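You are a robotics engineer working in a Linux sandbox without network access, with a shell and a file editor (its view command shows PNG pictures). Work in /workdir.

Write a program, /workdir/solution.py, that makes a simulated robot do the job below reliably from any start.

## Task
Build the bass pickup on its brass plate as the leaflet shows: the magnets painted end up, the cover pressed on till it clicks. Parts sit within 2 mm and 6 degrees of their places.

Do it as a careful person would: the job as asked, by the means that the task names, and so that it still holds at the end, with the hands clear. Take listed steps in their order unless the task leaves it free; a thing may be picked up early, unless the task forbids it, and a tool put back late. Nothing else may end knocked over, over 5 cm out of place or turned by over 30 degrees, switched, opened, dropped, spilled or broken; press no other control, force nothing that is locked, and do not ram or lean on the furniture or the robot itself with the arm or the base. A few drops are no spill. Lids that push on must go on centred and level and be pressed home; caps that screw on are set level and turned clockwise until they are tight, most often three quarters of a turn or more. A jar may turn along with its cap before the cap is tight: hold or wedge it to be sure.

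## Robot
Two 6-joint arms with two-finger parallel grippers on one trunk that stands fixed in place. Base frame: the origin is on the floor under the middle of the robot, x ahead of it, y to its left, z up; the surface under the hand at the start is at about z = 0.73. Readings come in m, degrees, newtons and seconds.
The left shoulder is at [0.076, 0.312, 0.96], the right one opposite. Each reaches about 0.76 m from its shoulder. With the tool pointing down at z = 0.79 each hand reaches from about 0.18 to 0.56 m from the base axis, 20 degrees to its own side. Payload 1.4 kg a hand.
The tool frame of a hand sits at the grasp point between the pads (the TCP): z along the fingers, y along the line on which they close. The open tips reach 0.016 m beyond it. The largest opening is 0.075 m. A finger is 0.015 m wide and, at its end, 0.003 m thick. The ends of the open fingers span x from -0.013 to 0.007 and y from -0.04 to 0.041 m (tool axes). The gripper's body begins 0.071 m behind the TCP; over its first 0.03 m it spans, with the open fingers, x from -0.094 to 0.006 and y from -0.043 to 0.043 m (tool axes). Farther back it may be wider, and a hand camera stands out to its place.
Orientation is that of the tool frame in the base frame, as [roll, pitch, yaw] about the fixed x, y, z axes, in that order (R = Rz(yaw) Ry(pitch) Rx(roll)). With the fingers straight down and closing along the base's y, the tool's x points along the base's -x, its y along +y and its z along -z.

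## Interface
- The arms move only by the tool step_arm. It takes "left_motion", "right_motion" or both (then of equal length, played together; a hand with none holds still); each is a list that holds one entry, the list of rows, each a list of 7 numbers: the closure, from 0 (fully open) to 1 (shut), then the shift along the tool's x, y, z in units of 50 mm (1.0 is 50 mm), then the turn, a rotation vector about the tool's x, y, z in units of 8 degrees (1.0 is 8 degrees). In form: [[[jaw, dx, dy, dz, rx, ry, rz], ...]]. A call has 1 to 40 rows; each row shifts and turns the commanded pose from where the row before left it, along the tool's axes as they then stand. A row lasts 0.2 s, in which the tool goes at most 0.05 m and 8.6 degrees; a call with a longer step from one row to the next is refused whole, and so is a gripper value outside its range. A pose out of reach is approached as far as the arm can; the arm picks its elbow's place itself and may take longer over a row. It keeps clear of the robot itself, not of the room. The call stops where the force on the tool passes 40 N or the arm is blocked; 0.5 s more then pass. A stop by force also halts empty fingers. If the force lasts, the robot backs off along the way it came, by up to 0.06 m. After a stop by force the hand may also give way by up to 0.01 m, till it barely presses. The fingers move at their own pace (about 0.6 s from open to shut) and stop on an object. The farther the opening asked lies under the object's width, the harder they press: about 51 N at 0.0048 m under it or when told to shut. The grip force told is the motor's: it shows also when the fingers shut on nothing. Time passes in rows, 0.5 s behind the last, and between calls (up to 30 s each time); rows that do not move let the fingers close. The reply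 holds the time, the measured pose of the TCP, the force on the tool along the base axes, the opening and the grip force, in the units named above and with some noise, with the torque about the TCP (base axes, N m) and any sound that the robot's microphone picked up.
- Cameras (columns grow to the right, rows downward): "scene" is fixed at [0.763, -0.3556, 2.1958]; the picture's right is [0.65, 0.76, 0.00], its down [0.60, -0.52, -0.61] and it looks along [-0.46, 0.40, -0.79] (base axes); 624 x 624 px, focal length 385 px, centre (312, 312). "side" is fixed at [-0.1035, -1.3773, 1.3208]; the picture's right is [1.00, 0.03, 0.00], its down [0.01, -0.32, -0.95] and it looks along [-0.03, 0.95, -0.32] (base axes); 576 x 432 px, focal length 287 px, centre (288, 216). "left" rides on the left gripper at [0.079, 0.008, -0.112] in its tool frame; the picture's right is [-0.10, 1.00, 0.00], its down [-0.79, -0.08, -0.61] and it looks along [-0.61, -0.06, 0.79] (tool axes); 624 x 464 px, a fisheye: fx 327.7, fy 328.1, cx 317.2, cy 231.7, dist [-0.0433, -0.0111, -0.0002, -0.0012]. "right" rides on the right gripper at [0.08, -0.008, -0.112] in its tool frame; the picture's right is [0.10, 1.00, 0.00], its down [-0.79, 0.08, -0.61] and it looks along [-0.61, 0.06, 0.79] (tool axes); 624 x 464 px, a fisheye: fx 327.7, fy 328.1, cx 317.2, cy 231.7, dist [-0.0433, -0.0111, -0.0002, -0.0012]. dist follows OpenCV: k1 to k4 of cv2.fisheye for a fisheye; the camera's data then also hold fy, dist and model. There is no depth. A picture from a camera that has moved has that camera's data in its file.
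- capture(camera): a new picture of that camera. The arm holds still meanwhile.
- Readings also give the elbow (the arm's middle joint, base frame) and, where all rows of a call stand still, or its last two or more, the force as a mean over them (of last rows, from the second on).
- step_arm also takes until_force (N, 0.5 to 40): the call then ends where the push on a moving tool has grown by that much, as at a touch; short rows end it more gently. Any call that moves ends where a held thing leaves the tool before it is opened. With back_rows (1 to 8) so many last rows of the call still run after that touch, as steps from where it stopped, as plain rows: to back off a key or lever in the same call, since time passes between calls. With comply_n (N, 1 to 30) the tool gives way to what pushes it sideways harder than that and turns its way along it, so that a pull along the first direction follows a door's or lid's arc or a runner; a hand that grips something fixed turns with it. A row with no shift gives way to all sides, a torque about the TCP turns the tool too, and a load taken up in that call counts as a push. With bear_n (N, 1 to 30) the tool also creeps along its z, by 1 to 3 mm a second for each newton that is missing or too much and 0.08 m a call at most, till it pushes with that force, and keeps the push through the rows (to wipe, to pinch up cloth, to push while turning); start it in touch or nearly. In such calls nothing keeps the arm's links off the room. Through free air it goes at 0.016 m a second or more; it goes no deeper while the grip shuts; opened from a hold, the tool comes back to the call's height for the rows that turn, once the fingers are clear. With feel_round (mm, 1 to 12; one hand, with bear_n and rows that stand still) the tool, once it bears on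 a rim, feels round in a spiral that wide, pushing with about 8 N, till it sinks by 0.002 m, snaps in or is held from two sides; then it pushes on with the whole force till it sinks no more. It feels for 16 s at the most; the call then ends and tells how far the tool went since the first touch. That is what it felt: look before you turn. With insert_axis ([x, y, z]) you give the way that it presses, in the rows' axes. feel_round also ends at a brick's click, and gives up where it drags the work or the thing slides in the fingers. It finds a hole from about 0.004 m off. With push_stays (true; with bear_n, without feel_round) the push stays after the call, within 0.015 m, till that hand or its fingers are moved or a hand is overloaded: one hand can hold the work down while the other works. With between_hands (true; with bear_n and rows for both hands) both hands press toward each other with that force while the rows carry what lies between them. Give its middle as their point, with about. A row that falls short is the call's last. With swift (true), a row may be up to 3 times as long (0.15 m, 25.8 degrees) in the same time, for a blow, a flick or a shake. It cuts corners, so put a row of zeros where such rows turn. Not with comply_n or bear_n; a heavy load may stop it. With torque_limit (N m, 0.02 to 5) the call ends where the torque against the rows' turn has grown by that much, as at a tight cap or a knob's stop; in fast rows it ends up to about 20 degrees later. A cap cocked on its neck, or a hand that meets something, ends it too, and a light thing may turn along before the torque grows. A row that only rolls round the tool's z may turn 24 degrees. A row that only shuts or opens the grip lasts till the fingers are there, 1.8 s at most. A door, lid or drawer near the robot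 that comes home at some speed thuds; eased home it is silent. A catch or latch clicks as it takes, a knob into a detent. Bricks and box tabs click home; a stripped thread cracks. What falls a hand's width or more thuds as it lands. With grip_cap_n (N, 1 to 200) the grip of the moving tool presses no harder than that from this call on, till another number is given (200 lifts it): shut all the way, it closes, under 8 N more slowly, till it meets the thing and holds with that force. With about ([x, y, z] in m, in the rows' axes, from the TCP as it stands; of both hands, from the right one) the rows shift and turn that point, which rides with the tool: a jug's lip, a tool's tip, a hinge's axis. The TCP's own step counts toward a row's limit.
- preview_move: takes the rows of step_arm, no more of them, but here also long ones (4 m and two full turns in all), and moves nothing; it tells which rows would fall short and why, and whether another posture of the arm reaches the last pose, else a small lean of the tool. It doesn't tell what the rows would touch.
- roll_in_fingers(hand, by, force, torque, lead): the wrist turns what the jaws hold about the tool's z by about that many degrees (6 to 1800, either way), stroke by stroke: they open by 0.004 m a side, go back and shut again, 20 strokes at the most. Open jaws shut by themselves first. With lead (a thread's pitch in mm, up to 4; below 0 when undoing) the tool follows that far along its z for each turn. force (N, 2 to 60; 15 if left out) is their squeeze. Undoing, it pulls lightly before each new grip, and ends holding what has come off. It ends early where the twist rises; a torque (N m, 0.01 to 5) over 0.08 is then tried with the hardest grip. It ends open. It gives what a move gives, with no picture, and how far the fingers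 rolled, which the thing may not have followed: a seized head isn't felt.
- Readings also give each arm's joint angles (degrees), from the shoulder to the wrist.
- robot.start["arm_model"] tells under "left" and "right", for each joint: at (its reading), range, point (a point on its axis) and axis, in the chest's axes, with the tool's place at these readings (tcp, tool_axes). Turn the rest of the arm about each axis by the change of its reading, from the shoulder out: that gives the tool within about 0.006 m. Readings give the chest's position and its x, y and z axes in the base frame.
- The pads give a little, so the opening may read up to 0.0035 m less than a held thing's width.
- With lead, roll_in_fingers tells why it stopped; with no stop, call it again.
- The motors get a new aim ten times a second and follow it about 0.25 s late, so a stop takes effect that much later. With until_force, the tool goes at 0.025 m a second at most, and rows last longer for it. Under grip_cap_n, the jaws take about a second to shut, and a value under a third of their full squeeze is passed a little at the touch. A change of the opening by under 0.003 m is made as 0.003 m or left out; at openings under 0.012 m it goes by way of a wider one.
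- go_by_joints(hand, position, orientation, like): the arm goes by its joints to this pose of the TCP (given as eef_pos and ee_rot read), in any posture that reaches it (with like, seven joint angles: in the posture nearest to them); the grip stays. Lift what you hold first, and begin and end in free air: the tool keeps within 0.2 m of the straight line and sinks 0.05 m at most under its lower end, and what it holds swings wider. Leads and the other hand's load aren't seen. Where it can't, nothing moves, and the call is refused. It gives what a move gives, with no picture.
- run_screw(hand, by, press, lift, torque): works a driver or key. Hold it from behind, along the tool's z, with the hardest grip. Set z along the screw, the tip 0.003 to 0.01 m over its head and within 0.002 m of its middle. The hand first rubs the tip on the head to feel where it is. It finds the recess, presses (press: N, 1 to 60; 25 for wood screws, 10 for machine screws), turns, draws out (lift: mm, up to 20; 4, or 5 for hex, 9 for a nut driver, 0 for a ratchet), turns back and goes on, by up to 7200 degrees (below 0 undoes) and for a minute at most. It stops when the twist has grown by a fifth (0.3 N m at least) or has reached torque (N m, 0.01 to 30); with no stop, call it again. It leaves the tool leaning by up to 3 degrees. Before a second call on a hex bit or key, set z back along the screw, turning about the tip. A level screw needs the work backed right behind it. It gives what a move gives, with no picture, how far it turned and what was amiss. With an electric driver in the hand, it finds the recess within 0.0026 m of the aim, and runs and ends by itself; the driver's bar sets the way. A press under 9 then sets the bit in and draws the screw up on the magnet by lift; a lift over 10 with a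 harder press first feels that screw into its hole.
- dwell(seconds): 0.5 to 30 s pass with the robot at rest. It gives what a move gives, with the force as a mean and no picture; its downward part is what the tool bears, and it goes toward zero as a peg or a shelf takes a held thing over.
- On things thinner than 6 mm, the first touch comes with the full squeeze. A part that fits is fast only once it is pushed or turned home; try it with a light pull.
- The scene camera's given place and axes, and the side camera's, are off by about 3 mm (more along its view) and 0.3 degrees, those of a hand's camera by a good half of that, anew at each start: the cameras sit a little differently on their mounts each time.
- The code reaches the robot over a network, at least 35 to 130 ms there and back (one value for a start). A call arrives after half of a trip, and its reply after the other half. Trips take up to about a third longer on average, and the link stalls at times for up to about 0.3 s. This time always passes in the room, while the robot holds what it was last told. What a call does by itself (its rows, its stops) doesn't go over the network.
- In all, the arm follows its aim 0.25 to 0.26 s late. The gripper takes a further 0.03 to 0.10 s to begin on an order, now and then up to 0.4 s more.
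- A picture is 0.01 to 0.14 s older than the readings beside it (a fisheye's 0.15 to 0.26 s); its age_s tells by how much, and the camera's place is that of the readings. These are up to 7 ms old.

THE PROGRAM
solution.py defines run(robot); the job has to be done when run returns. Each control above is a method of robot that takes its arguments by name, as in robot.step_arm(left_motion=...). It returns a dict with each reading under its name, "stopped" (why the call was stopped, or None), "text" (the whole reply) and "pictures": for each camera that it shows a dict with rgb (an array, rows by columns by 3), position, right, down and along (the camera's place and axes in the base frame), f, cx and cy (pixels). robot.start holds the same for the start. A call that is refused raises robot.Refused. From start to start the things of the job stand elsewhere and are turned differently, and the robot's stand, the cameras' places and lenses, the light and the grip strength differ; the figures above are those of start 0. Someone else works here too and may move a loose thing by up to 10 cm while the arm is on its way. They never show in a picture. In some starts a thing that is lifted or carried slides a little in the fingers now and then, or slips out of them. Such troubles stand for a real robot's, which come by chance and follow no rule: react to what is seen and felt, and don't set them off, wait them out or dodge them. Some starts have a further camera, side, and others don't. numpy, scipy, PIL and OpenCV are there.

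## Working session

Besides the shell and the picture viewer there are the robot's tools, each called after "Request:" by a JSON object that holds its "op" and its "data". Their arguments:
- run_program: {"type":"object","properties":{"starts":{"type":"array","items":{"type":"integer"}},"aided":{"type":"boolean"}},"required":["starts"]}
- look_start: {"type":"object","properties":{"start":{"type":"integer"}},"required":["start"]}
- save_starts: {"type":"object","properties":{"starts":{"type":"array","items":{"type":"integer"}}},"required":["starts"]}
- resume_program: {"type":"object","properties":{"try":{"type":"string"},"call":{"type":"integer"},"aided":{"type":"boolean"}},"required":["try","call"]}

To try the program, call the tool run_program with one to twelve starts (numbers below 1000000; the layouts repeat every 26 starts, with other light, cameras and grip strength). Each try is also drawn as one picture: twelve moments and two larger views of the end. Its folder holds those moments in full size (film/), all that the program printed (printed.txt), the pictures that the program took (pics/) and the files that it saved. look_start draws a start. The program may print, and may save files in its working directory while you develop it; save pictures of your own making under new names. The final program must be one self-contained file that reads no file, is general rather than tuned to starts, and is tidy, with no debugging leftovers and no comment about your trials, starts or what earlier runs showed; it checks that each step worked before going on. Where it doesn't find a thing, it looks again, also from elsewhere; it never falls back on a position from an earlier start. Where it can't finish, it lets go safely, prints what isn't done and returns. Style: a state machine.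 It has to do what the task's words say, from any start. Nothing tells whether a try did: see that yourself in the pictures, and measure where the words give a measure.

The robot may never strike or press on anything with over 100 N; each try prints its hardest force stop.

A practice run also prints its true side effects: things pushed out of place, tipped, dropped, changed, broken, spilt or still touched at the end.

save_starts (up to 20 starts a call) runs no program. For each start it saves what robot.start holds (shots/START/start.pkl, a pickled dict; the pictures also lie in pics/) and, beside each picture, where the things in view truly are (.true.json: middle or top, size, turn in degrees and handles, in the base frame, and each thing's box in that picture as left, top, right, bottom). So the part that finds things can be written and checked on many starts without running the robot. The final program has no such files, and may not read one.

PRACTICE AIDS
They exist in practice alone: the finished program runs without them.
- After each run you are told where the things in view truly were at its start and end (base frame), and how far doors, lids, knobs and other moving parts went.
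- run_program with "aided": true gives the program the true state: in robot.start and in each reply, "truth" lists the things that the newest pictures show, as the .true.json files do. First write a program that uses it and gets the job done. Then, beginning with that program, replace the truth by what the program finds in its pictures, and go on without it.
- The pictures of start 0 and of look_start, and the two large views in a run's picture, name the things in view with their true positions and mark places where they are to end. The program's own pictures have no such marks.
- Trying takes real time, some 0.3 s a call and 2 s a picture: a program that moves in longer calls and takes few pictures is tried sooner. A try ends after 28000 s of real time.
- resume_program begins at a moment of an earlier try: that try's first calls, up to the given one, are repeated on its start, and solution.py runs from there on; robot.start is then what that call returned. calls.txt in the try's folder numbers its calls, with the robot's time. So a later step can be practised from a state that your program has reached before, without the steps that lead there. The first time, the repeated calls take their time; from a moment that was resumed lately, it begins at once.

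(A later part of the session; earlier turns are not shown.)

```bash
cd /workdir && cat src/g_job.py dev/hooks.py dev/r1.py dev/sim.py dev/lg.sh dev/rl.py dev/m.py dev/z.py
```

```text
CARRY_HEIGHT = 32.0
SQUEEZES = {"coil": 30, "cover": 22, "red": 40, "blue": 40}
SEARCH_POINTS = [(0, -190), (90, -170), (-90, -170), (90, 0), (90, 150), (-90, 150), (-90, 0), (0, 130),
                 (0, -290), (0, 270), (-170, -200), (-170, 0), (-170, 200), (130, -280), (130, 260)]


class Job:
    """The state machine. Each state is a method that returns the next state."""

    def __init__(self, robot):
        self.arms = [Arm(robot, side) for side in ("right", "left")]
        self.bench = Bench()
        self.planner = Planner(self.arms, self.bench)
        self.working = None
        self.move = None

    def run(self):
        state = self.find_kit
        while state:
            state = state()

    def use(self, arm):
        if self.working not in (None, arm):
            self.park(self.working)
        self.working = arm

    def rise(self, arm, height):
        points = hand_points(arm.pose, arm.opening)
        if arm.load:
            points = np.vstack([points, place(arm.pose @ arm.load_in_hand, arm.load.outline)])
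        if points[:, 2].min() < height - 3:
            arm.go(raised(arm.pose, height - points[:, 2].min()), pace=10)

    def park(self, arm):
        self.rise(arm, 80)
        arm.swing_to(frame((280, arm.outward * 340, 890), hand_axes(0, -10)), self.bench.leaflet)
        self.working = None

    def travel(self, arm, pose):
        self.use(arm)
        self.rise(arm, CARRY_HEIGHT)
        arm.swing_to(arm.reading_for(pose), self.bench.leaflet)

    def find_kit(self):
        world = None
        for arm in self.arms:
            self.park(arm)
        for arm in self.arms:
            arm.calibrate_camera()
        views = []
        for arm in self.arms:
            self.use(arm)
            arm.swing_to(frame((430, arm.outward * 110, 940), hand_axes(0, 15)))
            view = View(arm.picture(), arm.reading @ arm.mount)
            view.hide_gripper(arm.reading, arm.opening)
            fit = find_board(view)
            if world is None:
                world = flat(*fit.pose[:2, 3], BOARD_TOP_IN_BASE, yaw_of(fit.pose))
            view.pose = inv(fit.pose) @ view.pose
            arm.world = world
            arm.saw_itself_at(view.pose @ inv(arm.mount), 1.0)
            self.bench.search(view)
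            self.bench.leaflet = min(self.bench.leaflet, leaflet_foot(view, self.bench.mask(view)) or np.inf)
        return self.survey

    def survey(self):
        for x, y in SEARCH_POINTS:
            if not self.bench.missing():
                return self.choose
            arm, pose = self.planner.viewpoint(np.array([x, y, 10.0]))
            if arm:
                self.travel(arm, pose)
                arm.set_opening(FULL_OPENING)
                view = self.bench.look(arm)
                if view.located:
                    self.bench.search(view)
        return None

    def choose(self):
        if self.bench.missing():
            return self.survey
        seat = next((seat for seat in SEATS if not self.bench.taker_of(seat)), None)
        if seat is None:
            return self.finish
        for part in self.bench.parts:
            if part.kind == seat.kind and not part.seat:
                self.move = self.planner.plan(part, seat)
                if self.move:
                    return self.approach
        return None

    def approach(self):
        move = self.move
        arm, part = move.arm, move.part
        planned = part.pose
        self.travel(arm, raised(part.pose @ move.pick, 55))
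        arm.set_opening(move.opening)
        for height in (None, 17):
            if height:
                arm.go(raised(part.pose @ move.pick, height))
            self.bench.look(arm)
            change = difference(part.pose, planned)
            if part not in self.bench.parts or norm(change[:3]) > 6 or norm(change[3:]) > 6:
                return self.choose
        return self.grasp

    def grasp(self):
        move = self.move
        arm, part = move.arm, move.part
        arm.settle(raised(part.pose @ move.pick, 12), 1.2, 2.5, 1.0, tries=3)
        arm.go(part.pose @ move.pick, pace=4)
        for _ in range(4):
            arm.settle(part.pose @ move.pick, 0.8, 0.6, 0.8, tries=4)
            arm.set_opening(0, grip_cap_n=SQUEEZES[part.kind])
            view = self.bench.look(arm)
            miss = difference(arm.pose @ frame(GRIP_POINT), part.pose @ move.pick @ frame(GRIP_POINT))
            if abs(miss[2]) < (0.9 if move.depth < 5 else 2) and norm(miss[:2]) < 2.5:
                break
            arm.set_opening(move.opening)
        arm.load, arm.load_in_hand = part, inv(arm.pose) @ part.pose
        self.bench.follow_load(arm, view)
        arm.go(raised(arm.pose, 12), pace=3)
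        return self.carry

    def goal_of(self, move):
        pose = self.bench.pose_of(move.goal) @ flat(0, 0, 0, move.spin)
        return pose @ inv(move.arm.load_in_hand)

    def carry(self):
        move = self.move
        arm, part = move.arm, move.part
        self.rise(arm, CARRY_HEIGHT)
        self.bench.look(arm)
        self.travel(arm, raised(self.goal_of(move), CARRY_HEIGHT))
        self.bench.look(arm)
        return self.insert

    def height_over_goal(self):
        move = self.move
        return (move.arm.pose @ move.arm.load_in_hand)[2, 3] - self.bench.pose_of(move.goal)[2, 3]

    def line_up(self, height, aside=(0, 0)):
        move = self.move
        arm = move.arm
        foot = place(arm.load_in_hand, (0, 0, -move.part.size[2]))
        arm.go(frame((*aside, height + 3.5)) @ self.goal_of(move), pace=6)
        arm.settle(frame((*aside, height + 3)) @ self.goal_of(move), 1.2, 1.5, 0.8, foot, tries=3)
        self.bench.look(arm)
        arm.settle(frame((*aside, height + 1.5)) @ self.goal_of(move), 0.45, 1.0, 0.4, foot, tries=5)

    def insert(self):
        move = self.move
        arm, part = move.arm, move.part
        entry = PIN_TOP - PLATE_TOP if part.kind == "coil" else SIZES["coil"][2]
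        for attempt in range(5):
            if move.depth < 5:
                self.line_up(SIZES["coil"][2] + 1, (0.08 * move.goal.on_plate[0, 3], 0))
                arm.go(raised(arm.pose, entry + 4 - self.height_over_goal()), pace=3)
            self.line_up(entry, self.aside(attempt))
            depth = arm.load.pose[2, 3] - place(arm.pose, np.vstack(both_fingers(FINGER_TIP, arm.opening)))[:, 2].min()
            end = self.planner.drop(part, move.goal) - 1.5
            arm.go(raised(arm.pose, end - self.height_over_goal()), pace=2)
            self.bench.look(arm)
            if not self.is_in(entry, end):
                self.seek(attempt)
                self.bench.look(arm)
            if self.is_in(entry, end):
                return self.release
            arm.go(raised(arm.pose, 12), pace=4)
        return None

    def aside(self, attempt):
        return 0, 0

    def is_in(self, entry, end):
        return self.height_over_goal() < (entry + end) / 2 + 0.4

    def seek(self, attempt):
        arm = self.move.arm
        down = (inv(arm.pose)[:3, :3] @ -Z).round(3).tolist()
        arm.play([arm.aim] * 2, bear_n=5, feel_round=3, insert_axis=down)

    def release(self):
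        move = self.move
        arm, part = move.arm, move.part
        arm.set_opening(move.release)
        arm.load = None
        part.pose = self.bench.pose_of(move.goal)
        arm.go(raised(arm.pose, 22), pace=5)
        self.bench.look(arm)
        part.seat = move.goal
        return self.press if part.kind == "cover" else self.choose

    def press(self):
        cover = self.move.part
        arm, pose = self.planner.press(cover)
        self.travel(arm, raised(pose, 30))
        arm.set_opening(0, grip_cap_n=10)
        self.bench.look(arm)
        arm.go(raised(pose, 8))
        self.bench.look(arm)
        arm.settle(raised(pose, 3), 0.8, 1.5, 1, tries=4)
        arm.go(raised(pose, -3), pace=2)
        down = (inv(arm.pose)[:3, :3] @ -Z).round(3).tolist()
        for force in (10, 20, 30):
            arm.play([arm.aim] * 15, bear_n=force, insert_axis=down)
            self.bench.look(arm)
        arm.go(raised(arm.pose, 30))
        self.bench.look(arm)
        return self.finish

    def finish(self):
        self.park(self.working)


def run(robot):
    Job(robot).run()


# ---- dev hooks
import pickle as _pk, time as _time, os as _os, traceback as _tb
np.set_printoptions(precision=2, suppress=True, linewidth=200)
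LOG = []; _F = open('log.txt', 'w'); _os.makedirs('ov', exist_ok=True); _os.makedirs('ck', exist_ok=True)
def say(*a): print(*a, file=_F, flush=True)
class Counted:
    def __init__(s, r): s.r = r; s.n = 0; s.start = r.start; s.Refused = r.Refused; s.truth = r.start.get('truth'); s.t = 0
    def __getattr__(s, k):
        if k.startswith('__'): raise AttributeError(k)
        def f(**kw):
            s.n += 1; r = getattr(s.r, k)(**kw); s.truth = r.get('truth', s.truth); s.t = r.get('time', s.t)
            odd = [l for l in r['text'].split('\n') if l and not l.startswith(('time', 'left_', 'right_', 'chest', 'truth', 'left joints', 'right joints')) and 'allow a turn' not in l and k != 'capture']
            if odd or r.get('stopped'): say('   TEXT', s.n, r.get('stopped'), odd)
            return r
        return f
def nm(p): return p.kind + '(%.1f %.1f %.1f y%.1f t%.1f)' % (*p.pose[:3, 3], yaw_of(p.pose), tilt_of(p.pose))
_fit = View.fit
def _fit2(self, pose, edges, *a, **k):
    f = _fit(self, pose, edges, *a, **k)
    self.__dict__.setdefault('fits', []).append((next((n for n, e in PART_EDGES.items() if e is edges), 'board' if edges is BOARD_EDGES else 'held' if len(edges) < 20 else '?'), f))
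    return f
View.fit = _fit2
_picture = Arm.picture
def _pic(self):
    self.last_picture = _picture(self); return self.last_picture
Arm.picture = _pic
def overlay(bench, view, rgb, name):
    im = cv2.resize(rgb[..., ::-1], None, fx=2, fy=2, interpolation=cv2.INTER_CUBIC)
    for pose, e, c in [(np.eye(4), BOARD_EDGES, (255, 255, 0))] + [(p.pose, PART_EDGES[p.kind], (0, 255, 0)) for p in [bench.plate] + bench.parts]:
        px = view.pixels(place(pose, e[:, :3]))
        for q in px[view.is_clear(view.blind, px)]: cv2.circle(im, tuple(int(v) for v in np.round((q * 2 + .5) * 4)), 3, c, -1, cv2.LINE_AA, 2)
    cv2.imwrite(name, im[::-1, ::-1], [1, 88])
_look = Bench.look
def _look2(self, arm):
    before = arm.pose; n0 = list(self.parts)
    pre = _pk.dumps((self, {k: v for k, v in arm.__dict__.items() if k not in ('robot', 'last_picture')}))
    v = _look(self, arm); n = arm.robot.n
    _pk.dump((pre, arm.last_picture, arm.reading, arm.joints, arm.opening), open('ck/look%04d.pkl' % n, 'wb'))
    last = {}
    for k, f in v.fits: last.setdefault(k, []).append('%d/%d' % (f.met, f.shown))
    say(' look', n, arm.side[0], 'ok' if v.located else 'LOST', 'corr', difference(arm.pose, before), 'op %.1f' % arm.opening, ' '.join(k + ':' + ','.join(x if len(x) < 4 else x[:1] + ['..%d..' % len(x)] + x[-1:]) for k, x in last.items() if k != '?'),
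        ('load ' + nm(arm.load) + ' ' + str(arm.load_in_hand[:3, 3]) + ('' if v.load_seen else ' UNSEEN')) if arm.load else '', ['GONE ' + nm(p) for p in n0 if p not in self.parts] or '')
    overlay(self, v, arm.last_picture['rgb'], 'ov/%04d.jpg' % n)
    return v
Bench.look = _look2
_settle = Arm.settle
def _settle2(self, pose, *a, **k):
    n = self.robot.n; ok = _settle(self, pose, *a, **k)
    say('  settle', self.robot.n - n, ok, difference(pose, self.pose), 'aim-read', (self.aim - self.reading)[:3, 3].round(1), 'F', self.force)
    return ok
Arm.settle = _settle2
_take = Arm.take_readings
_M = open('moves.pkl', 'wb')
def _take2(self, reply):
    _take(self, reply)
    if hasattr(self, 'aim'): _pk.dump(('move', self.side, self.robot.n, reply['time'], self.aim, self.reading, self.joints, self.force, self.opening, self.torque), _M); _M.flush()
Arm.take_readings = _take2
_saw = Arm.saw_itself_at
def _saw2(self, pose, doubt):
    _pk.dump(('saw', self.side, self.robot.n, self.robot.t, pose, self.reading, self.joints, self.world, doubt, self.load and self.load.kind), _M); _saw(self, pose, doubt)
Arm.saw_itself_at = _saw2
def describe(m):
    return '%s %s pitch %.0f open %.0f spin %.0f' % (m.arm.side, nm(m.part), np.degrees(np.arcsin(-m.hold[2, 0])), m.opening, m.spin)
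def drive(robot, stop=lambda job, state: False, resume=None):
    robot = Counted(robot)
    if resume:
        job, name, robot.n, seats = _pk.load(open(resume, 'rb')); SEATS[:] = seats
        for a in job.arms: a.robot = robot
        state = getattr(job, name)
    else:
        job = Job(robot); state = job.find_kit
    try:
        while state and not stop(job, state):
            for a in job.arms: a.robot = None; a.last_picture = None
            _pk.dump((job, state.__name__, robot.n, SEATS), open('ck/%04d_%s.pkl' % (robot.n, state.__name__), 'wb'))
            for a in job.arms: a.robot = robot
            say('STATE', robot.n, 't%.0f' % robot.t, state.__name__, describe(job.move) if state.__name__ == 'approach' else '')
            if state.__name__ in ('choose', 'finish'): say('  parts', *[nm(p) + ('*' if p.seat else '') for p in [job.bench.plate] + job.bench.parts if p.kind not in MAGNETS], 'leaflet', job.bench.leaflet, 'magnets', sum(p.kind in MAGNETS for p in job.bench.parts))
            state = state()
    except Exception:
        say(_tb.format_exc()); print(_tb.format_exc()[-400:])
    return job
import sys as _sys, types as _ty
_m = _ty.ModuleType('lib'); _m.__dict__.update(globals()); _sys.modules['lib'] = _m
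for _c in (Job, Arm, Bench, Part, Seat, Move, Planner, Kinematics, ReadingError): _c.__module__ = 'lib'
def run(robot):
    drive(robot)
import sys,pickle,json,time; sys.path.insert(0,'/workdir/dev')
from lib import *
np.set_printoptions(precision=1,suppress=True,linewidth=200)
class R: pass
def setup(s):
    r=R(); r.start=pickle.load(open(f'/workdir/shots/{s}/start.pkl','rb'))
    T={}
    import glob
    for f in glob.glob(f'/workdir/shots/{s}/pics/*.true.json'):
        for t in json.load(open(f))['things']: T[(t['name'],tuple(t['centre']))]=t
    T=list(T.values())
    C={(550,-50):(0,20),(500,0):(1,18,25),(500,-50):(2,8,19),(500,-100):(3,9,10,13,21),(500,50):(4,12,23,24),(500,100):(5,),(550,50):(6,14),(550,100):(7,),(550,0):(11,15,16,17,22)}
    c=[k for k,v in C.items() if s%26 in v][0]
    arms=[Arm(r,x) for x in ('right','left')]
    for a in arms: a.world=frame((*c,739))
    b=Bench(); b.leaflet=165
    for t in T:
        for kind in ('coil','cover'):
            if kind in t['name']:
                m=np.array(t['centre'])*1000-(*c,739); yaw=t['yaw']+90
                o=np.abs(m[:2])-BOARD_HALF; k=o.argmax(); n=np.zeros(3); n[k]=np.sign(m[k])
                Rm=turn(np.cross(Z,n),t['tilt'])@turn(Z,yaw)
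                b.parts.append(Part(kind,frame(m,Rm)@frame((0,0,SIZES[kind][2]/2))))
    for (x,y),col in zip(RACK_SLOTS,'blue red red blue red blue blue red'.split()): b.parts.append(Part(col,frame((x,y,SIZES[col][2]))))
    return arms,b,c
def desc(m,b):
    if m is None: return 'NONE'
    z=m.hold[:3,2]; x=m.hold[:3,0]
    pitch=np.degrees(np.arcsin(-x[2]))
    g=b.pose_of(m.goal) if isinstance(m.goal,Seat) else m.goal
    return f"{m.arm.side[0]}p{pitch:.0f}y{m.spin}"+(f"r{norm(difference(m.pick,m.hold)[3:]):.0f}" if norm(m.pick-m.hold)>1e-6 else '')+f"s{m.arm.slack(m.part.pose@m.pick):.0f}/{m.arm.slack(g@flat(0,0,0,m.spin)@m.hold):.0f}"
if __name__=='__main__':
  for s in map(int,sys.argv[1:]):
    arms,b,c=setup(s); P=Planner(arms,b); out=[]; t0=time.time()
    for seat in SEATS:
        ps=[p for p in b.parts if p.kind==seat.kind and not p.seat]
        if not ps: out.append('-'); b.parts.append(Part(seat.kind,b.pose_of(seat))); b.parts[-1].seat=seat; continue
        m=P.plan(ps[0],seat); out.append(desc(m,b))
        ps[0].pose=b.pose_of(seat); ps[0].seat=seat
    print(s,c,*out,f'{time.time()-t0:.0f}s',flush=True)
#!/bin/bash
# compact log
sed -E -e 's/ (board|cover|coil|plate|red|blue|held):([0-9/]+,(\.\.[0-9]+\.\.,)?)*([0-9/]+)/ \1:\4/g' -e 's/ +/ /g' runs/$1*/log.txt
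"""replay looks offline"""
import sys,pickle,glob,time,os; sys.path.insert(0,'/workdir/dev')
import lib
from lib import *
np.set_printoptions(precision=2,suppress=True,linewidth=200)
_h=open('/workdir/dev/hooks.py').read()
exec(_h[_h.index('def nm('):_h.index('_picture = Arm')]); exec(_h[_h.index('def overlay'):_h.index('_look = Bench')])
def load(d,n):
    d=glob.glob(f'/workdir/runs/{d}*')[0]
    pre,pic,reading,joints,opening=pickle.load(open(f'{d}/ck/look{int(n):04d}.pkl','rb'))
    b,ad=pickle.loads(pre); a=Arm.__new__(Arm); a.__dict__.update(ad); a.reading,a.joints,a.opening=reading,joints,opening; a.picture=lambda:pic
    return b,a,pic,d
def looks(d): return [int(f[-8:-4]) for f in sorted(glob.glob(glob.glob(f'/workdir/runs/{d}*')[0]+'/ck/look*.pkl'))]
if __name__=='__main__':
    for n in sys.argv[2:] or looks(sys.argv[1]):
        b,a,pic,d=load(sys.argv[1],n); before=a.pose; n0=list(b.parts); t=time.time()
        v=b.look(a); last={}
        for k,f in v.fits: last.setdefault(k,[]).append('%d/%d'%(f.met,f.shown))
        print(n,a.side[0],v.located,difference(a.pose,before),' '.join(k+':'+','.join(x if len(x)<4 else x[:1]+['..%d..'%len(x)]+x[-1:]) for k,x in last.items() if k!='?'),['GONE '+nm(p) for p in n0 if p not in b.parts] or '',nm(a.load) if a.load else '','%.1fs'%(time.time()-t))
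        overlay(b,v,pic['rgb'],f'{d}/ov/{int(n):04d}.jpg')
import sys,cv2,numpy as np,glob
d=sys.argv[1]; sc=float(sys.argv[2]); cols=int(sys.argv[3])
d=glob.glob(f'/workdir/runs/{d}*')[0]
ims=[]
for n in sys.argv[4:]:
    im=cv2.resize(cv2.imread(f'{d}/ov/{int(n):04d}.jpg'),None,fx=sc,fy=sc,interpolation=cv2.INTER_AREA); cv2.putText(im,n,(5,25),0,.8,(255,255,255),2); ims.append(im)
while len(ims)%cols: ims.append(ims[0]*0)
cv2.imwrite('/tmp/p.png',np.vstack([np.hstack(ims[i:i+cols]) for i in range(0,len(ims),cols)]))
"""zoomed crops round the grip"""
import sys,cv2,numpy as np,glob
d=glob.glob(f'/workdir/runs/{sys.argv[1]}*')[0]; half=int(sys.argv[2]); cols=int(sys.argv[3]); ims=[]
for n in sys.argv[4:]:
    im=cv2.imread(f'{d}/ov/{int(n):04d}.jpg'); cy,cx=530,612
    im=cv2.resize(im[max(cy-half,0):cy+half,cx-half:cx+half],(480,480),interpolation=cv2.INTER_CUBIC); cv2.putText(im,n,(5,25),0,.8,(255,255,255),2); ims.append(im)
while len(ims)%cols: ims.append(ims[0]*0)
cv2.imwrite('/tmp/p.png',np.vstack([np.hstack(ims[i:i+cols]) for i in range(0,len(ims),cols)]))
```

View /workdir/start0/pics/000_scene.png

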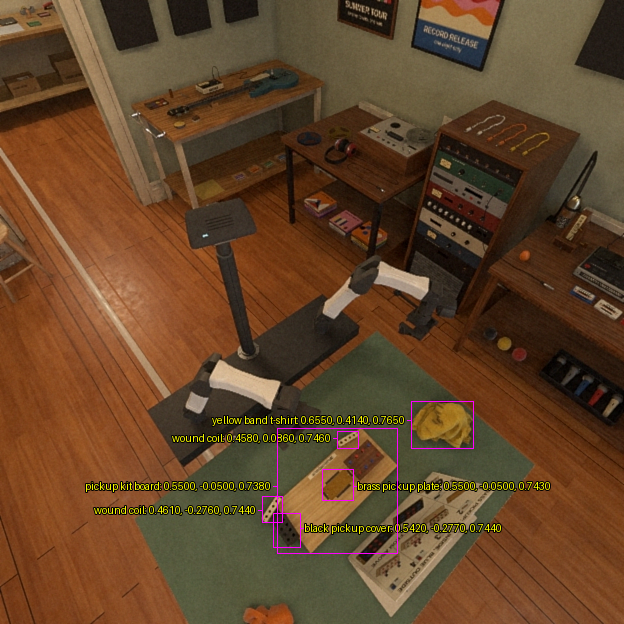

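```bash
cd /workdir && ls runs/ && dev/lg.sh 012_start6 | cut -c1-210 | head -120
```

```text
002_start1
004_start0
005_start9
006_start3
006_start9
007_start0
007_start1
007_start10
007_start11
007_start2
007_start3
007_start4
007_start5
007_start6
007_start7
007_start8
007_start9
008_start9
009_start9
010_start11
011_start1
011_start13
011_start6
012_start0
012_start1
012_start11
012_start4
012_start6
012_start9
013_start5
013_start6
013_start9
STATE 0 t0 find_kit 
STATE 13 t18 survey 
STATE 13 t18 choose 
 parts plate(0.0 0.0 2.6 y-0.0 t0.0) cover(-106.0 -219.3 10.5 y14.8 t11.2) coil(9.5 -135.4 14.0 y-4.6 t2.1) coil(76.7 -3.1 14.0 y47.9 t1.5) leaflet 183.9 magnets 8
STATE 13 t18 approach right coil(9.5 -135.4 14.0 y-4.6 t2.1) pitch -24 open 35 spin 0
 look 18 r ok corr [ 2.29 2.98 -2.36 -0.66 0.13 -0.26] op 35.0 board:122/123 cover:124/143 coil:152/152 plate:34/36 
 look 21 r ok corr [ 0.2 0.67 0.47 -0.13 0.04 0.14] op 35.0 board:102/102 cover:131/145 coil:142/152 
STATE 21 t35 grasp 
 settle 2 True [-0.18 -0.25 -1.23 -0.49 -0.21 -0.07] aim-read [-0.6 -0.1 -1.7] F [3.5 0.3 0.8]
 settle 0 True [ 0.73 -0.07 -0.14 0.03 -0.15 0.16] aim-read [ 0.1 -0.2 -1.9] F [ 2.7 0. -0.2]
 look 27 r ok corr [ 0.15 0.13 -0.21 0.08 -0. -0.05] op 20.9 board:94/94 cover:132/161 coil:128/134 
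STATE 28 t42 carry 
 look 31 r ok corr [-0.26 0.02 -0.84 -0.09 0.03 -0.03] op 20.9 board:105/105 coil:120/134 cover:150/169 load coil(5.3 -135.6 46.8 y-4.9 t2.4) [19.15 -0.2 14.35] 
 look 34 r ok corr [-3.35 -3.14 -3.08 -0.16 0.34 0.13] op 20.9 board:243/243 coil:152/152 plate:71/77 load coil(5.5 -4.6 38.9 y-0.0 t1.4) [19.08 -0.18 14.52] 
STATE 34 t47 insert 
 settle 2 True [ 0.32 -0.48 -0.98 -0.02 0.1 -0.03] aim-read [1.2 3. 3.5] F [-6. -2. 0.5]
 look 39 r ok corr [ 0.51 -1.12 1.01 -0. -0.13 -0.15] op 20.9 board:243/244 coil:152/152 plate:49/57 load coil(11.5 -0.6 27.1 y-0.0 t0.3) [19.13 -0.2 14.4 ] 
 settle 2 True [ 0.06 0.18 0.86 -0.24 -0.07 -0.13] aim-read [-0.2 3.1 3.2] F [ 4.1 2.4 -1.5]
 look 43 r ok corr [-1.46 -0.43 -0.25 -0.02 0.01 -0.04] op 20.9 board:244/244 coil:152/152 plate:72/78 load coil(9.7 -0.6 22.4 y0.1 t0.1) [19.11 -0.21 14.44] 
 LINED coil h 5.4 aside [0 0] off [-1.62 -0.53 5.84 0.14 0.05 0.07]
 look 46 r ok corr [-2.56 -1.56 -3.18 -0.16 0.56 0.03] op 20.9 board:240/241 coil:152/152 plate:73/82 load coil(10.5 0.0 17.2 y-0.0 t0.4) [19.11 -0.21 14.44] 
 IN True coil off [-0.33 0.05 0.6 0.28 -0.22 0.01] F [-3. -1.2 -0.5]
 IN True coil off [-0.33 0.05 0.6 0.28 -0.22 0.01] F [-3. -1.2 -0.5]
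STATE 46 t56 release 
 look 50 r ok corr [-1.8 -0.43 -0.91 -0.08 0.01 0.07] op 26.9 board:251/251 coil:152/152 plate:85/92 
STATE 50 t60 choose 
 parts plate(-0.4 0.0 2.6 y-0.0 t0.0) cover(-106.3 -219.3 11.8 y15.3 t11.8) coil(10.4 -0.0 16.7 y-0.0 t0.6)* coil(77.2 -3.0 13.5 y47.8 t0.0) leaflet 183.9 magnets 8
STATE 50 t60 approach left coil(77.2 -3.0 13.5 y47.8 t0.0) pitch 36 open 35 spin 0
 TEXT 51 None ['right hand out of reach, approached as far as the arm can: row 5 (row 5: joint 6 at its end (1 is at the shoulder); short by 0.01 m and 0.0 degrees)']
 look 56 l ok corr [-0.19 1.55 -6.72 0.58 -0.04 0.27] op 35.0 board:152/153 cover:116/135 coil:149/152 
 look 59 l ok corr [ 0.68 0.39 0.43 0.02 -0. 0.01] op 35.0 board:157/160 cover:15/90 coil:146/152 plate:33/37 
STATE 59 t80 grasp 
 settle 1 True [-0.17 -0.41 -0.97 0.06 -0.12 -0.36] aim-read [-1.3 -2.2 -1.7] F [-3.9 2.7 0.9]
 settle 3 True [-0.02 0.3 -0.38 0.03 0.17 -0.04] aim-read [-0.8 -1.1 -1.9] F [-0.1 1.4 0.5]
 look 67 l ok corr [-0.32 -1.37 -0.23 -0.02 -0.06 -0.09] op 20.5 board:140/144 cover:20/95 coil:117/126 plate:51/60 
STATE 68 t88 carry 
 look 71 l ok corr [-0.72 0.22 -1.2 -0.05 0.29 -0.18] op 20.5 board:170/174 coil:150/152 cover:35/153 plate:31/36 load coil(69.8 -1.7 44.6 y47.6 t1.4) [ 3.02 -0.19 13.29] 
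 look 74 l ok corr [-0.86 -0.77 1.33 -0.51 0.03 0.13] op 20.5 board:257/266 coil:142/152 cover:14/88 plate:37/41 load coil(-15.4 -0.1 42.4 y0.4 t0.9) [ 2.94 -0.18 13.43] 
STATE 74 t94 insert 
 settle 2 True [ 0.59 0.23 -0.31 -0. 0.26 0.1 ] aim-read [ 2.5 -0.5 1. ] F [ 2.9 -0.9 -0.7]
 look 79 l ok corr [ 0.61 0.24 0.23 -0.06 -0.03 0.05] op 20.5 board:246/269 coil:136/148 cover:9/62 plate:34/36 load coil(-12.5 0.3 35.1 y-0.1 t0.2) [ 2.9 -0.2 13.48] 
 settle 5 False [-0.41 -0.34 0.27 0.08 0.07 -0.06] aim-read [ 1.1 -1. -0.6] F [ 1.7 -1.4 -0.5]
 look 86 l ok corr [-0.25 -0.02 -0.19 0.06 0.07 0.04] op 20.5 board:245/271 coil:138/147 cover:1/53 plate:33/35 load coil(-12.6 0.4 32.6 y-0.1 t0.0) [ 2.86 -0.19 13.56] 
 LINED coil h 15.0 aside [-0.9 0. ] off [-0.85 0.26 16. -0.02 0. -0.02]
 settle 0 True [ 0.45 0.19 0.21 -0.08 -0.07 -0.02] aim-read [ 2.5 -0.8 0.6] F [-1.6 0.4 0. ]
 look 90 l ok corr [ 0.29 0.25 -0.14 -0.07 0. -0.03] op 20.5 board:260/284 coil:120/126 load coil(-11.9 0.3 24.7 y-0.1 t0.1) [ 2.89 -0.18 13.51] 
 settle 2 True [ 0.17 -0.12 0.43 -0. -0.13 0.04] aim-read [ 2.6 -0.9 0.7] F [-2. 1.3 -0.1]
 look 94 l ok corr [ 0.15 -0.15 0.18 0.01 0. 0.06] op 20.5 board:261/285 coil:113/124 load coil(-11.8 0.1 23.2 y-0.1 t0.0) [ 2.86 -0.2 13.58] 
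 LINED coil h 5.4 aside [0 0] off [-0.06 -0.09 6.6 0.01 0.03 -0.01]
 look 97 l ok corr [-0.1 0.11 0.65 -0.01 -0.05 0.04] op 20.5 board:258/285 coil:105/113 load coil(-11.4 -0.1 21.7 y-0.1 t0.2) [ 2.78 -0.2 13.69] 
 IN False coil off [ 0.28 -0.32 5.12 -0.05 0.19 0.06] F [-0.9 1.1 -0.6]
 TEXT 98 None ['the left tool went since the first touch: [0.0003, -0.0002, -0.0006]']
 SEEK feel 18.3
 look 100 l ok corr [ 0.98 1.39 1.34 -0.22 -0.04 0.24] op 20.5 board:258/286 coil:104/116 cover:8/63 plate:30/34 load coil(-10.2 -1.1 21.4 y0.1 t1.3) [ 2.73 -0.2 13.44] 
 IN False coil off [ 1.16 -1.14 4.82 0.03 -1.27 0.39] F [-1. 1.2 6.5]
 settle 0 False [ 6.41 -2.86 10.29 -1.49 -1.16 -0.11] aim-read [ 6.5 -2.5 21.8] F [-3.7 1.3 0.3]
 look 104 l ok corr [-0.33 -0.69 -0.8 0.18 -0.1 -0.11] op 20.5 board:235/257 coil:140/149 load coil(-19.0 2.3 23.3 y-0.3 t1.7) [ 2.59 -0.21 13.66] 
 settle 0 False [ 6.79 -1.96 9.7 -1.47 -0.9 -0. ] aim-read [ 6.3 -2.9 21.7] F [-1.5 0.8 0.1]
 look 106 l ok corr [ 0.02 0. -0.02 0. 0. 0.01] op 20.5 board:232/257 coil:137/149 load coil(-18.9 2.3 23.3 y-0.3 t1.7) [ 2.61 -0.21 13.62] 
 LINED coil h 15.0 aside [-0.9 0. ] off [-8.07 2.68 6.65 1.45 0.89 -0.02]
 settle 0 False [ 0.65 -2.21 0.5 -1.04 -0.14 -0.03] aim-read [ 8.5 -4.5 25.4] F [-3.1 0.3 -0.5]
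 look 110 l ok corr [-0.53 -0.81 -0.09 0.01 0.06 -0.11] op 20.5 board:257/280 coil:127/137 cover:7/55 load coil(-12.3 1.8 24.4 y-0.5 t1.1) [ 2.72 -0.22 13.46] 
 settle 0 False [ 1.2 -1.58 -0.97 -1.06 -0.12 0.16] aim-read [ 8.5 -4.4 25.2] F [-1.3 -0.3 -1. ]
 look 112 l ok corr [ 0.04 0.04 0.01 -0.01 -0.01 -0.01] op 20.5 board:260/279 coil:126/137 cover:1/53 load coil(-12.3 2.0 24.4 y-0.5 t1.1) [ 2.78 -0.2 13.34] 
 LINED coil h 5.4 aside [0 0] off [-1.19 2.22 7.82 1.06 0.03 -0.14]
 look 115 l ok corr [ 0.25 -0.02 0.43 -0.01 -0.02 0.06] op 20.5 board:258/283 coil:107/118 cover:0/53 load coil(-11.0 1.9 22.8 y-0.4 t0.9) [ 2.85 -0.18 13.26] 
 IN False coil off [ 0.15 2.04 6.17 0.83 -0.15 -0.1 ] F [-1.9 1.2 0.7]
 TEXT 116 None ['the left tool went since the first touch: [0.0004, -0.0002, -0.0007]']
 SEEK feel 18.4
 look 118 l ok corr [-0.2 0.33 1.44 -0.36 0.12 0.05] op 20.5 board:258/284 coil:106/117 cover:36/95 plate:30/33 load coil(-9.7 0.4 21.9 y-0.8 t0.8) [ 2.86 -0.19 13.17] 
 IN False coil off [ 1.21 0.43 5.26 0.32 0.74 -0.62] F [-0.4 1. 6.7]
 settle 0 False [-1.61 -1.74 10.23 -0.79 0.74 0.13] aim-read [-1.9 -1.6 21.7] F [-0.1 -0.8 0.6]
 look 122 l ok corr [-0.17 -0.79 -2.42 0.26 -0.11 -0.16] op 20.5 board:262/284 coil:109/119 cover:16/83 plate:30/33 load coil(-10.4 1.1 21.8 y-0.5 t0.9) [ 2.79 -0.2 13.27] 
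 settle 0 False [-1.52 -0.38 11.22 -0.72 0.51 0.25] aim-read [-2. -1.9 21.7] F [ 1.1 -0.9 0.9]
 look 124 l ok corr [ 0.01 0.02 -0.01 0.03 0.01 0.01] op 20.5 board:260/286 coil:109/119 cover:19/83 plate:29/33 load coil(-10.4 1.1 21.8 y-0.6 t0.8) [ 2.79 -0.2 13.29] 
 LINED coil h 15.0 aside [-0.9 0. ] off [ 0.76 0.69 5.15 0.71 -0.2 -0.34]
 settle 0 False [ 1.81 -1.81 1.33 -0.96 -0.36 -0.1 ] aim-read [-0. -3.4 26.4] F [ 1.6 -0.3 -1.3]
 look 128 l ok corr [-0.17 0.35 -0.68 0.2 0.01 0.01] op 20.5 board:246/272 coil:125/139 cover:12/77 load coil(-13.1 3.1 22.9 y-0.2 t1.1) [ 2.85 -0.19 13.24] 
 settle 0 False [ 1.99 -2.27 0.51 -1.03 -0.25 -0.05] aim-read [-0. -3.6 26.6] F [ 1.5 -0.6 -0.4]
 look 130 l ok corr [-0.05 0.07 0.02 0.01 -0. 0.02] op 20.5 board:248/271 coil:126/139 cover:6/78 load coil(-13.2 3.2 22.9 y-0.2 t1.0) [ 2.87 -0.19 13.2 ] 
 LINED coil h 5.4 aside [0 0] off [-2.12 2.83 6.3 1. 0.17 0.05]
 look 133 l ok corr [-0.23 -0.04 0.32 0.03 -0.02 -0.08] op 20.5 board:244/271 coil:130/139 cover:19/77 load coil(-13.2 2.9 22.6 y-0.3 t0.8) [ 2.69 -0.23 13.5 ] 
 IN False coil off [-2.16 2.5 5.99 0.73 0.13 -0.06] F [ 1. -1.1 0.2]
 SEEK spiral 7.8
 look 136 l ok corr [ 0.57 1.11 -0.49 0.11 0.11 0.14] op 20.5 board:257/285 coil:116/124 cover:9/56 load coil(-13.5 8.4 17.4 y0.2 t1.3) [ 2.9 -0.2 13.25] 
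 IN True coil off [-2.63 8.06 0.83 1.01 0.81 0.42] F [ 1.9 0.1 -1.4]
STATE 136 t186 release 
 look 140 l ok corr [-0.77 1.44 0.12 0. -0.03 0.13] op 27.4 board:268/290 cover:14/66 coil:35/152 
STATE 140 t190 choose 
 parts plate(0.2 0.5 2.6 y-0.2 t0.0) cover(-106.3 -219.3 11.8 y15.3 t11.8) coil(12.0 0.4 16.8 y-0.0 t0.5)* coil(-14.7 8.6 16.6 y-0.4 t0.2)* leaflet 183.9 magnets 8
STATE 140 t190 approach left red(-24.0 115.0 19.5 y-0.0 t0.0) pitch -24 open 24 spin 140
 look 144 l ok corr [ 1.41 -0.47 -1.46 0.04 -0.27 -0.23] op 23.5 board:221/231 coil:73/77 
 look 147 l ok corr [ 0.41 0.06 0.14 0.06 -0.13 0.08] op 23.5 board:209/231 coil:81/83 
STATE 147 t202 grasp 
 settle 3 False [-0.41 0.14 -0.09 -0.04 0.04 -0.19] aim-read [ 0.6 -8.3 17. ] F [-4.6 0.7 0.4]
 settle 4 False [ 0.2 -0.25 0.7 0.05 -0.08 0.05] aim-read [ 1.6 -9.4 19.6] F [ 0.8 0.6 -0.8]
 look 158 l ok corr [ 0.53 2.24 0.23 -0.07 -0. 0.23] op 8.3 board:202/221 coil:74/75 
STATE 159 t213 carry 
 look 162 l ok corr [-0.02 1.11 -0.48 -0.01 -0.03 0.1 ] op 8.3 board:240/250 held:12/14 coil:100/104 load red(-25.2 115.0 49.9 y0.1 t0.2) [ 2.63 -0.56 10.31] 
 look 165 l ok corr [-1.62 0.77 -0.64 -0.22 0.26 -0.1 ] op 8.3 board:309/315 held:10/14 coil:85/85 plate:52/55 load red(12.3 7.2 34.8 y141.4 t4.0) [ 2.5 -0.6 10.19] 
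STATE 165 t223 insert 
 settle 0 False [-0.48 1.66 3.41 -0.29 0.18 0.27] aim-read [ -2.5 -13.1 23. ] F [ 4.1 -2.4 1.1]
 look 168 l ok corr [-0.74 0.97 -0.79 0.13 0.06 -0. ] op 8.3 board:316/321 held:11/14 coil:111/111 plate:51/57 load red(12.5 -9.7 35.1 y139.8 t0.5) [ 2.46 -0.61 10.04] 
 settle 0 False [ 0.28 0.69 2.58 -0.42 0.12 0.27] aim-read [ -2.4 -13.4 23.4] F [ 1. -0.5 0.4]
 look 170 l ok corr [-0.03 -0. -0.05 -0.02 0.03 -0.01] op 8.3 board:312/321 held:10/14 coil:111/111 plate:50/57 load red(12.4 -9.8 35.2 y139.8 t0.4) [ 2.41 -0.6 9.83] 
 LINED red h 14.0 aside [0.64 1.36] off [ 0.32 0.71 13.08 0.4 -0.09 -0.26]
 look 173 l ok corr [-0.15 -0.25 0.31 0. -0.01 -0.03] op 8.3 board:318/322 held:10/14 coil:111/111 plate:51/57 load red(12.2 -9.9 34.9 y139.7 t0.6) [ 2.39 -0.61 10.02] 
 IN False red off [ 0.21 0.63 12.73 0.47 -0.31 -0.34] F [-3.1 1.2 2.5]
 SEEK spiral 7.2
 look 176 l ok corr [-0.01 0.22 -0.41 0.02 -0.04 0.06] op 8.3 board:310/319 held:11/14 coil:114/115 plate:50/56 load red(11.9 -10.8 27.4 y139.5 t0.6) [ 2.37 -0.6 10.1 ] 
 IN True red off [-0.02 -0.13 5.27 0.55 -0.27 -0.55] F [1.2 0.1 2. ]
STATE 176 t238 release 
 look 180 l ok corr [-0.08 -0.36 -0.4 -0.07 0.07 -0.03] op 15.2 board:309/315 coil:120/120 plate:50/56 
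STATE 180 t242 choose 
 parts plate(0.5 -0.4 2.6 y0.1 t0.0) cover(-106.3 -219.3 11.8 y15.3 t11.8) coil(12.0 -0.9 16.8 y-0.0 t0.5)* coil(-14.6 8.0 16.6 y-0.6 t0.2)* leaflet 183.9 magnets 8
STATE 180 t242 approach left red(-24.0 147.0 19.5 y-0.0 t0.0) pitch -24 open 24 spin -160
 look 184 l ok corr [ 0.87 -3.4 1.43 -0.2 -0.03 -0.1 ] op 23.2 board:220/256 coil:102/102 
 look 187 l ok corr [-0.33 0.17 0.11 -0.02 -0.09 -0.05] op 23.2 board:220/252 coil:82/82 
STATE 187 t250 grasp 
 settle 2 True [ 0.02 -0.45 -2.04 0.08 0.02 0.1 ] aim-read [ 1.9 -8.9 15.3] F [-1.1 0.2 -0.5]
```

```bash
cd /workdir && python3 dev/m.py 012_start6 0.5 3 21 43 97 147 170 180
```

```text
(no output)
```

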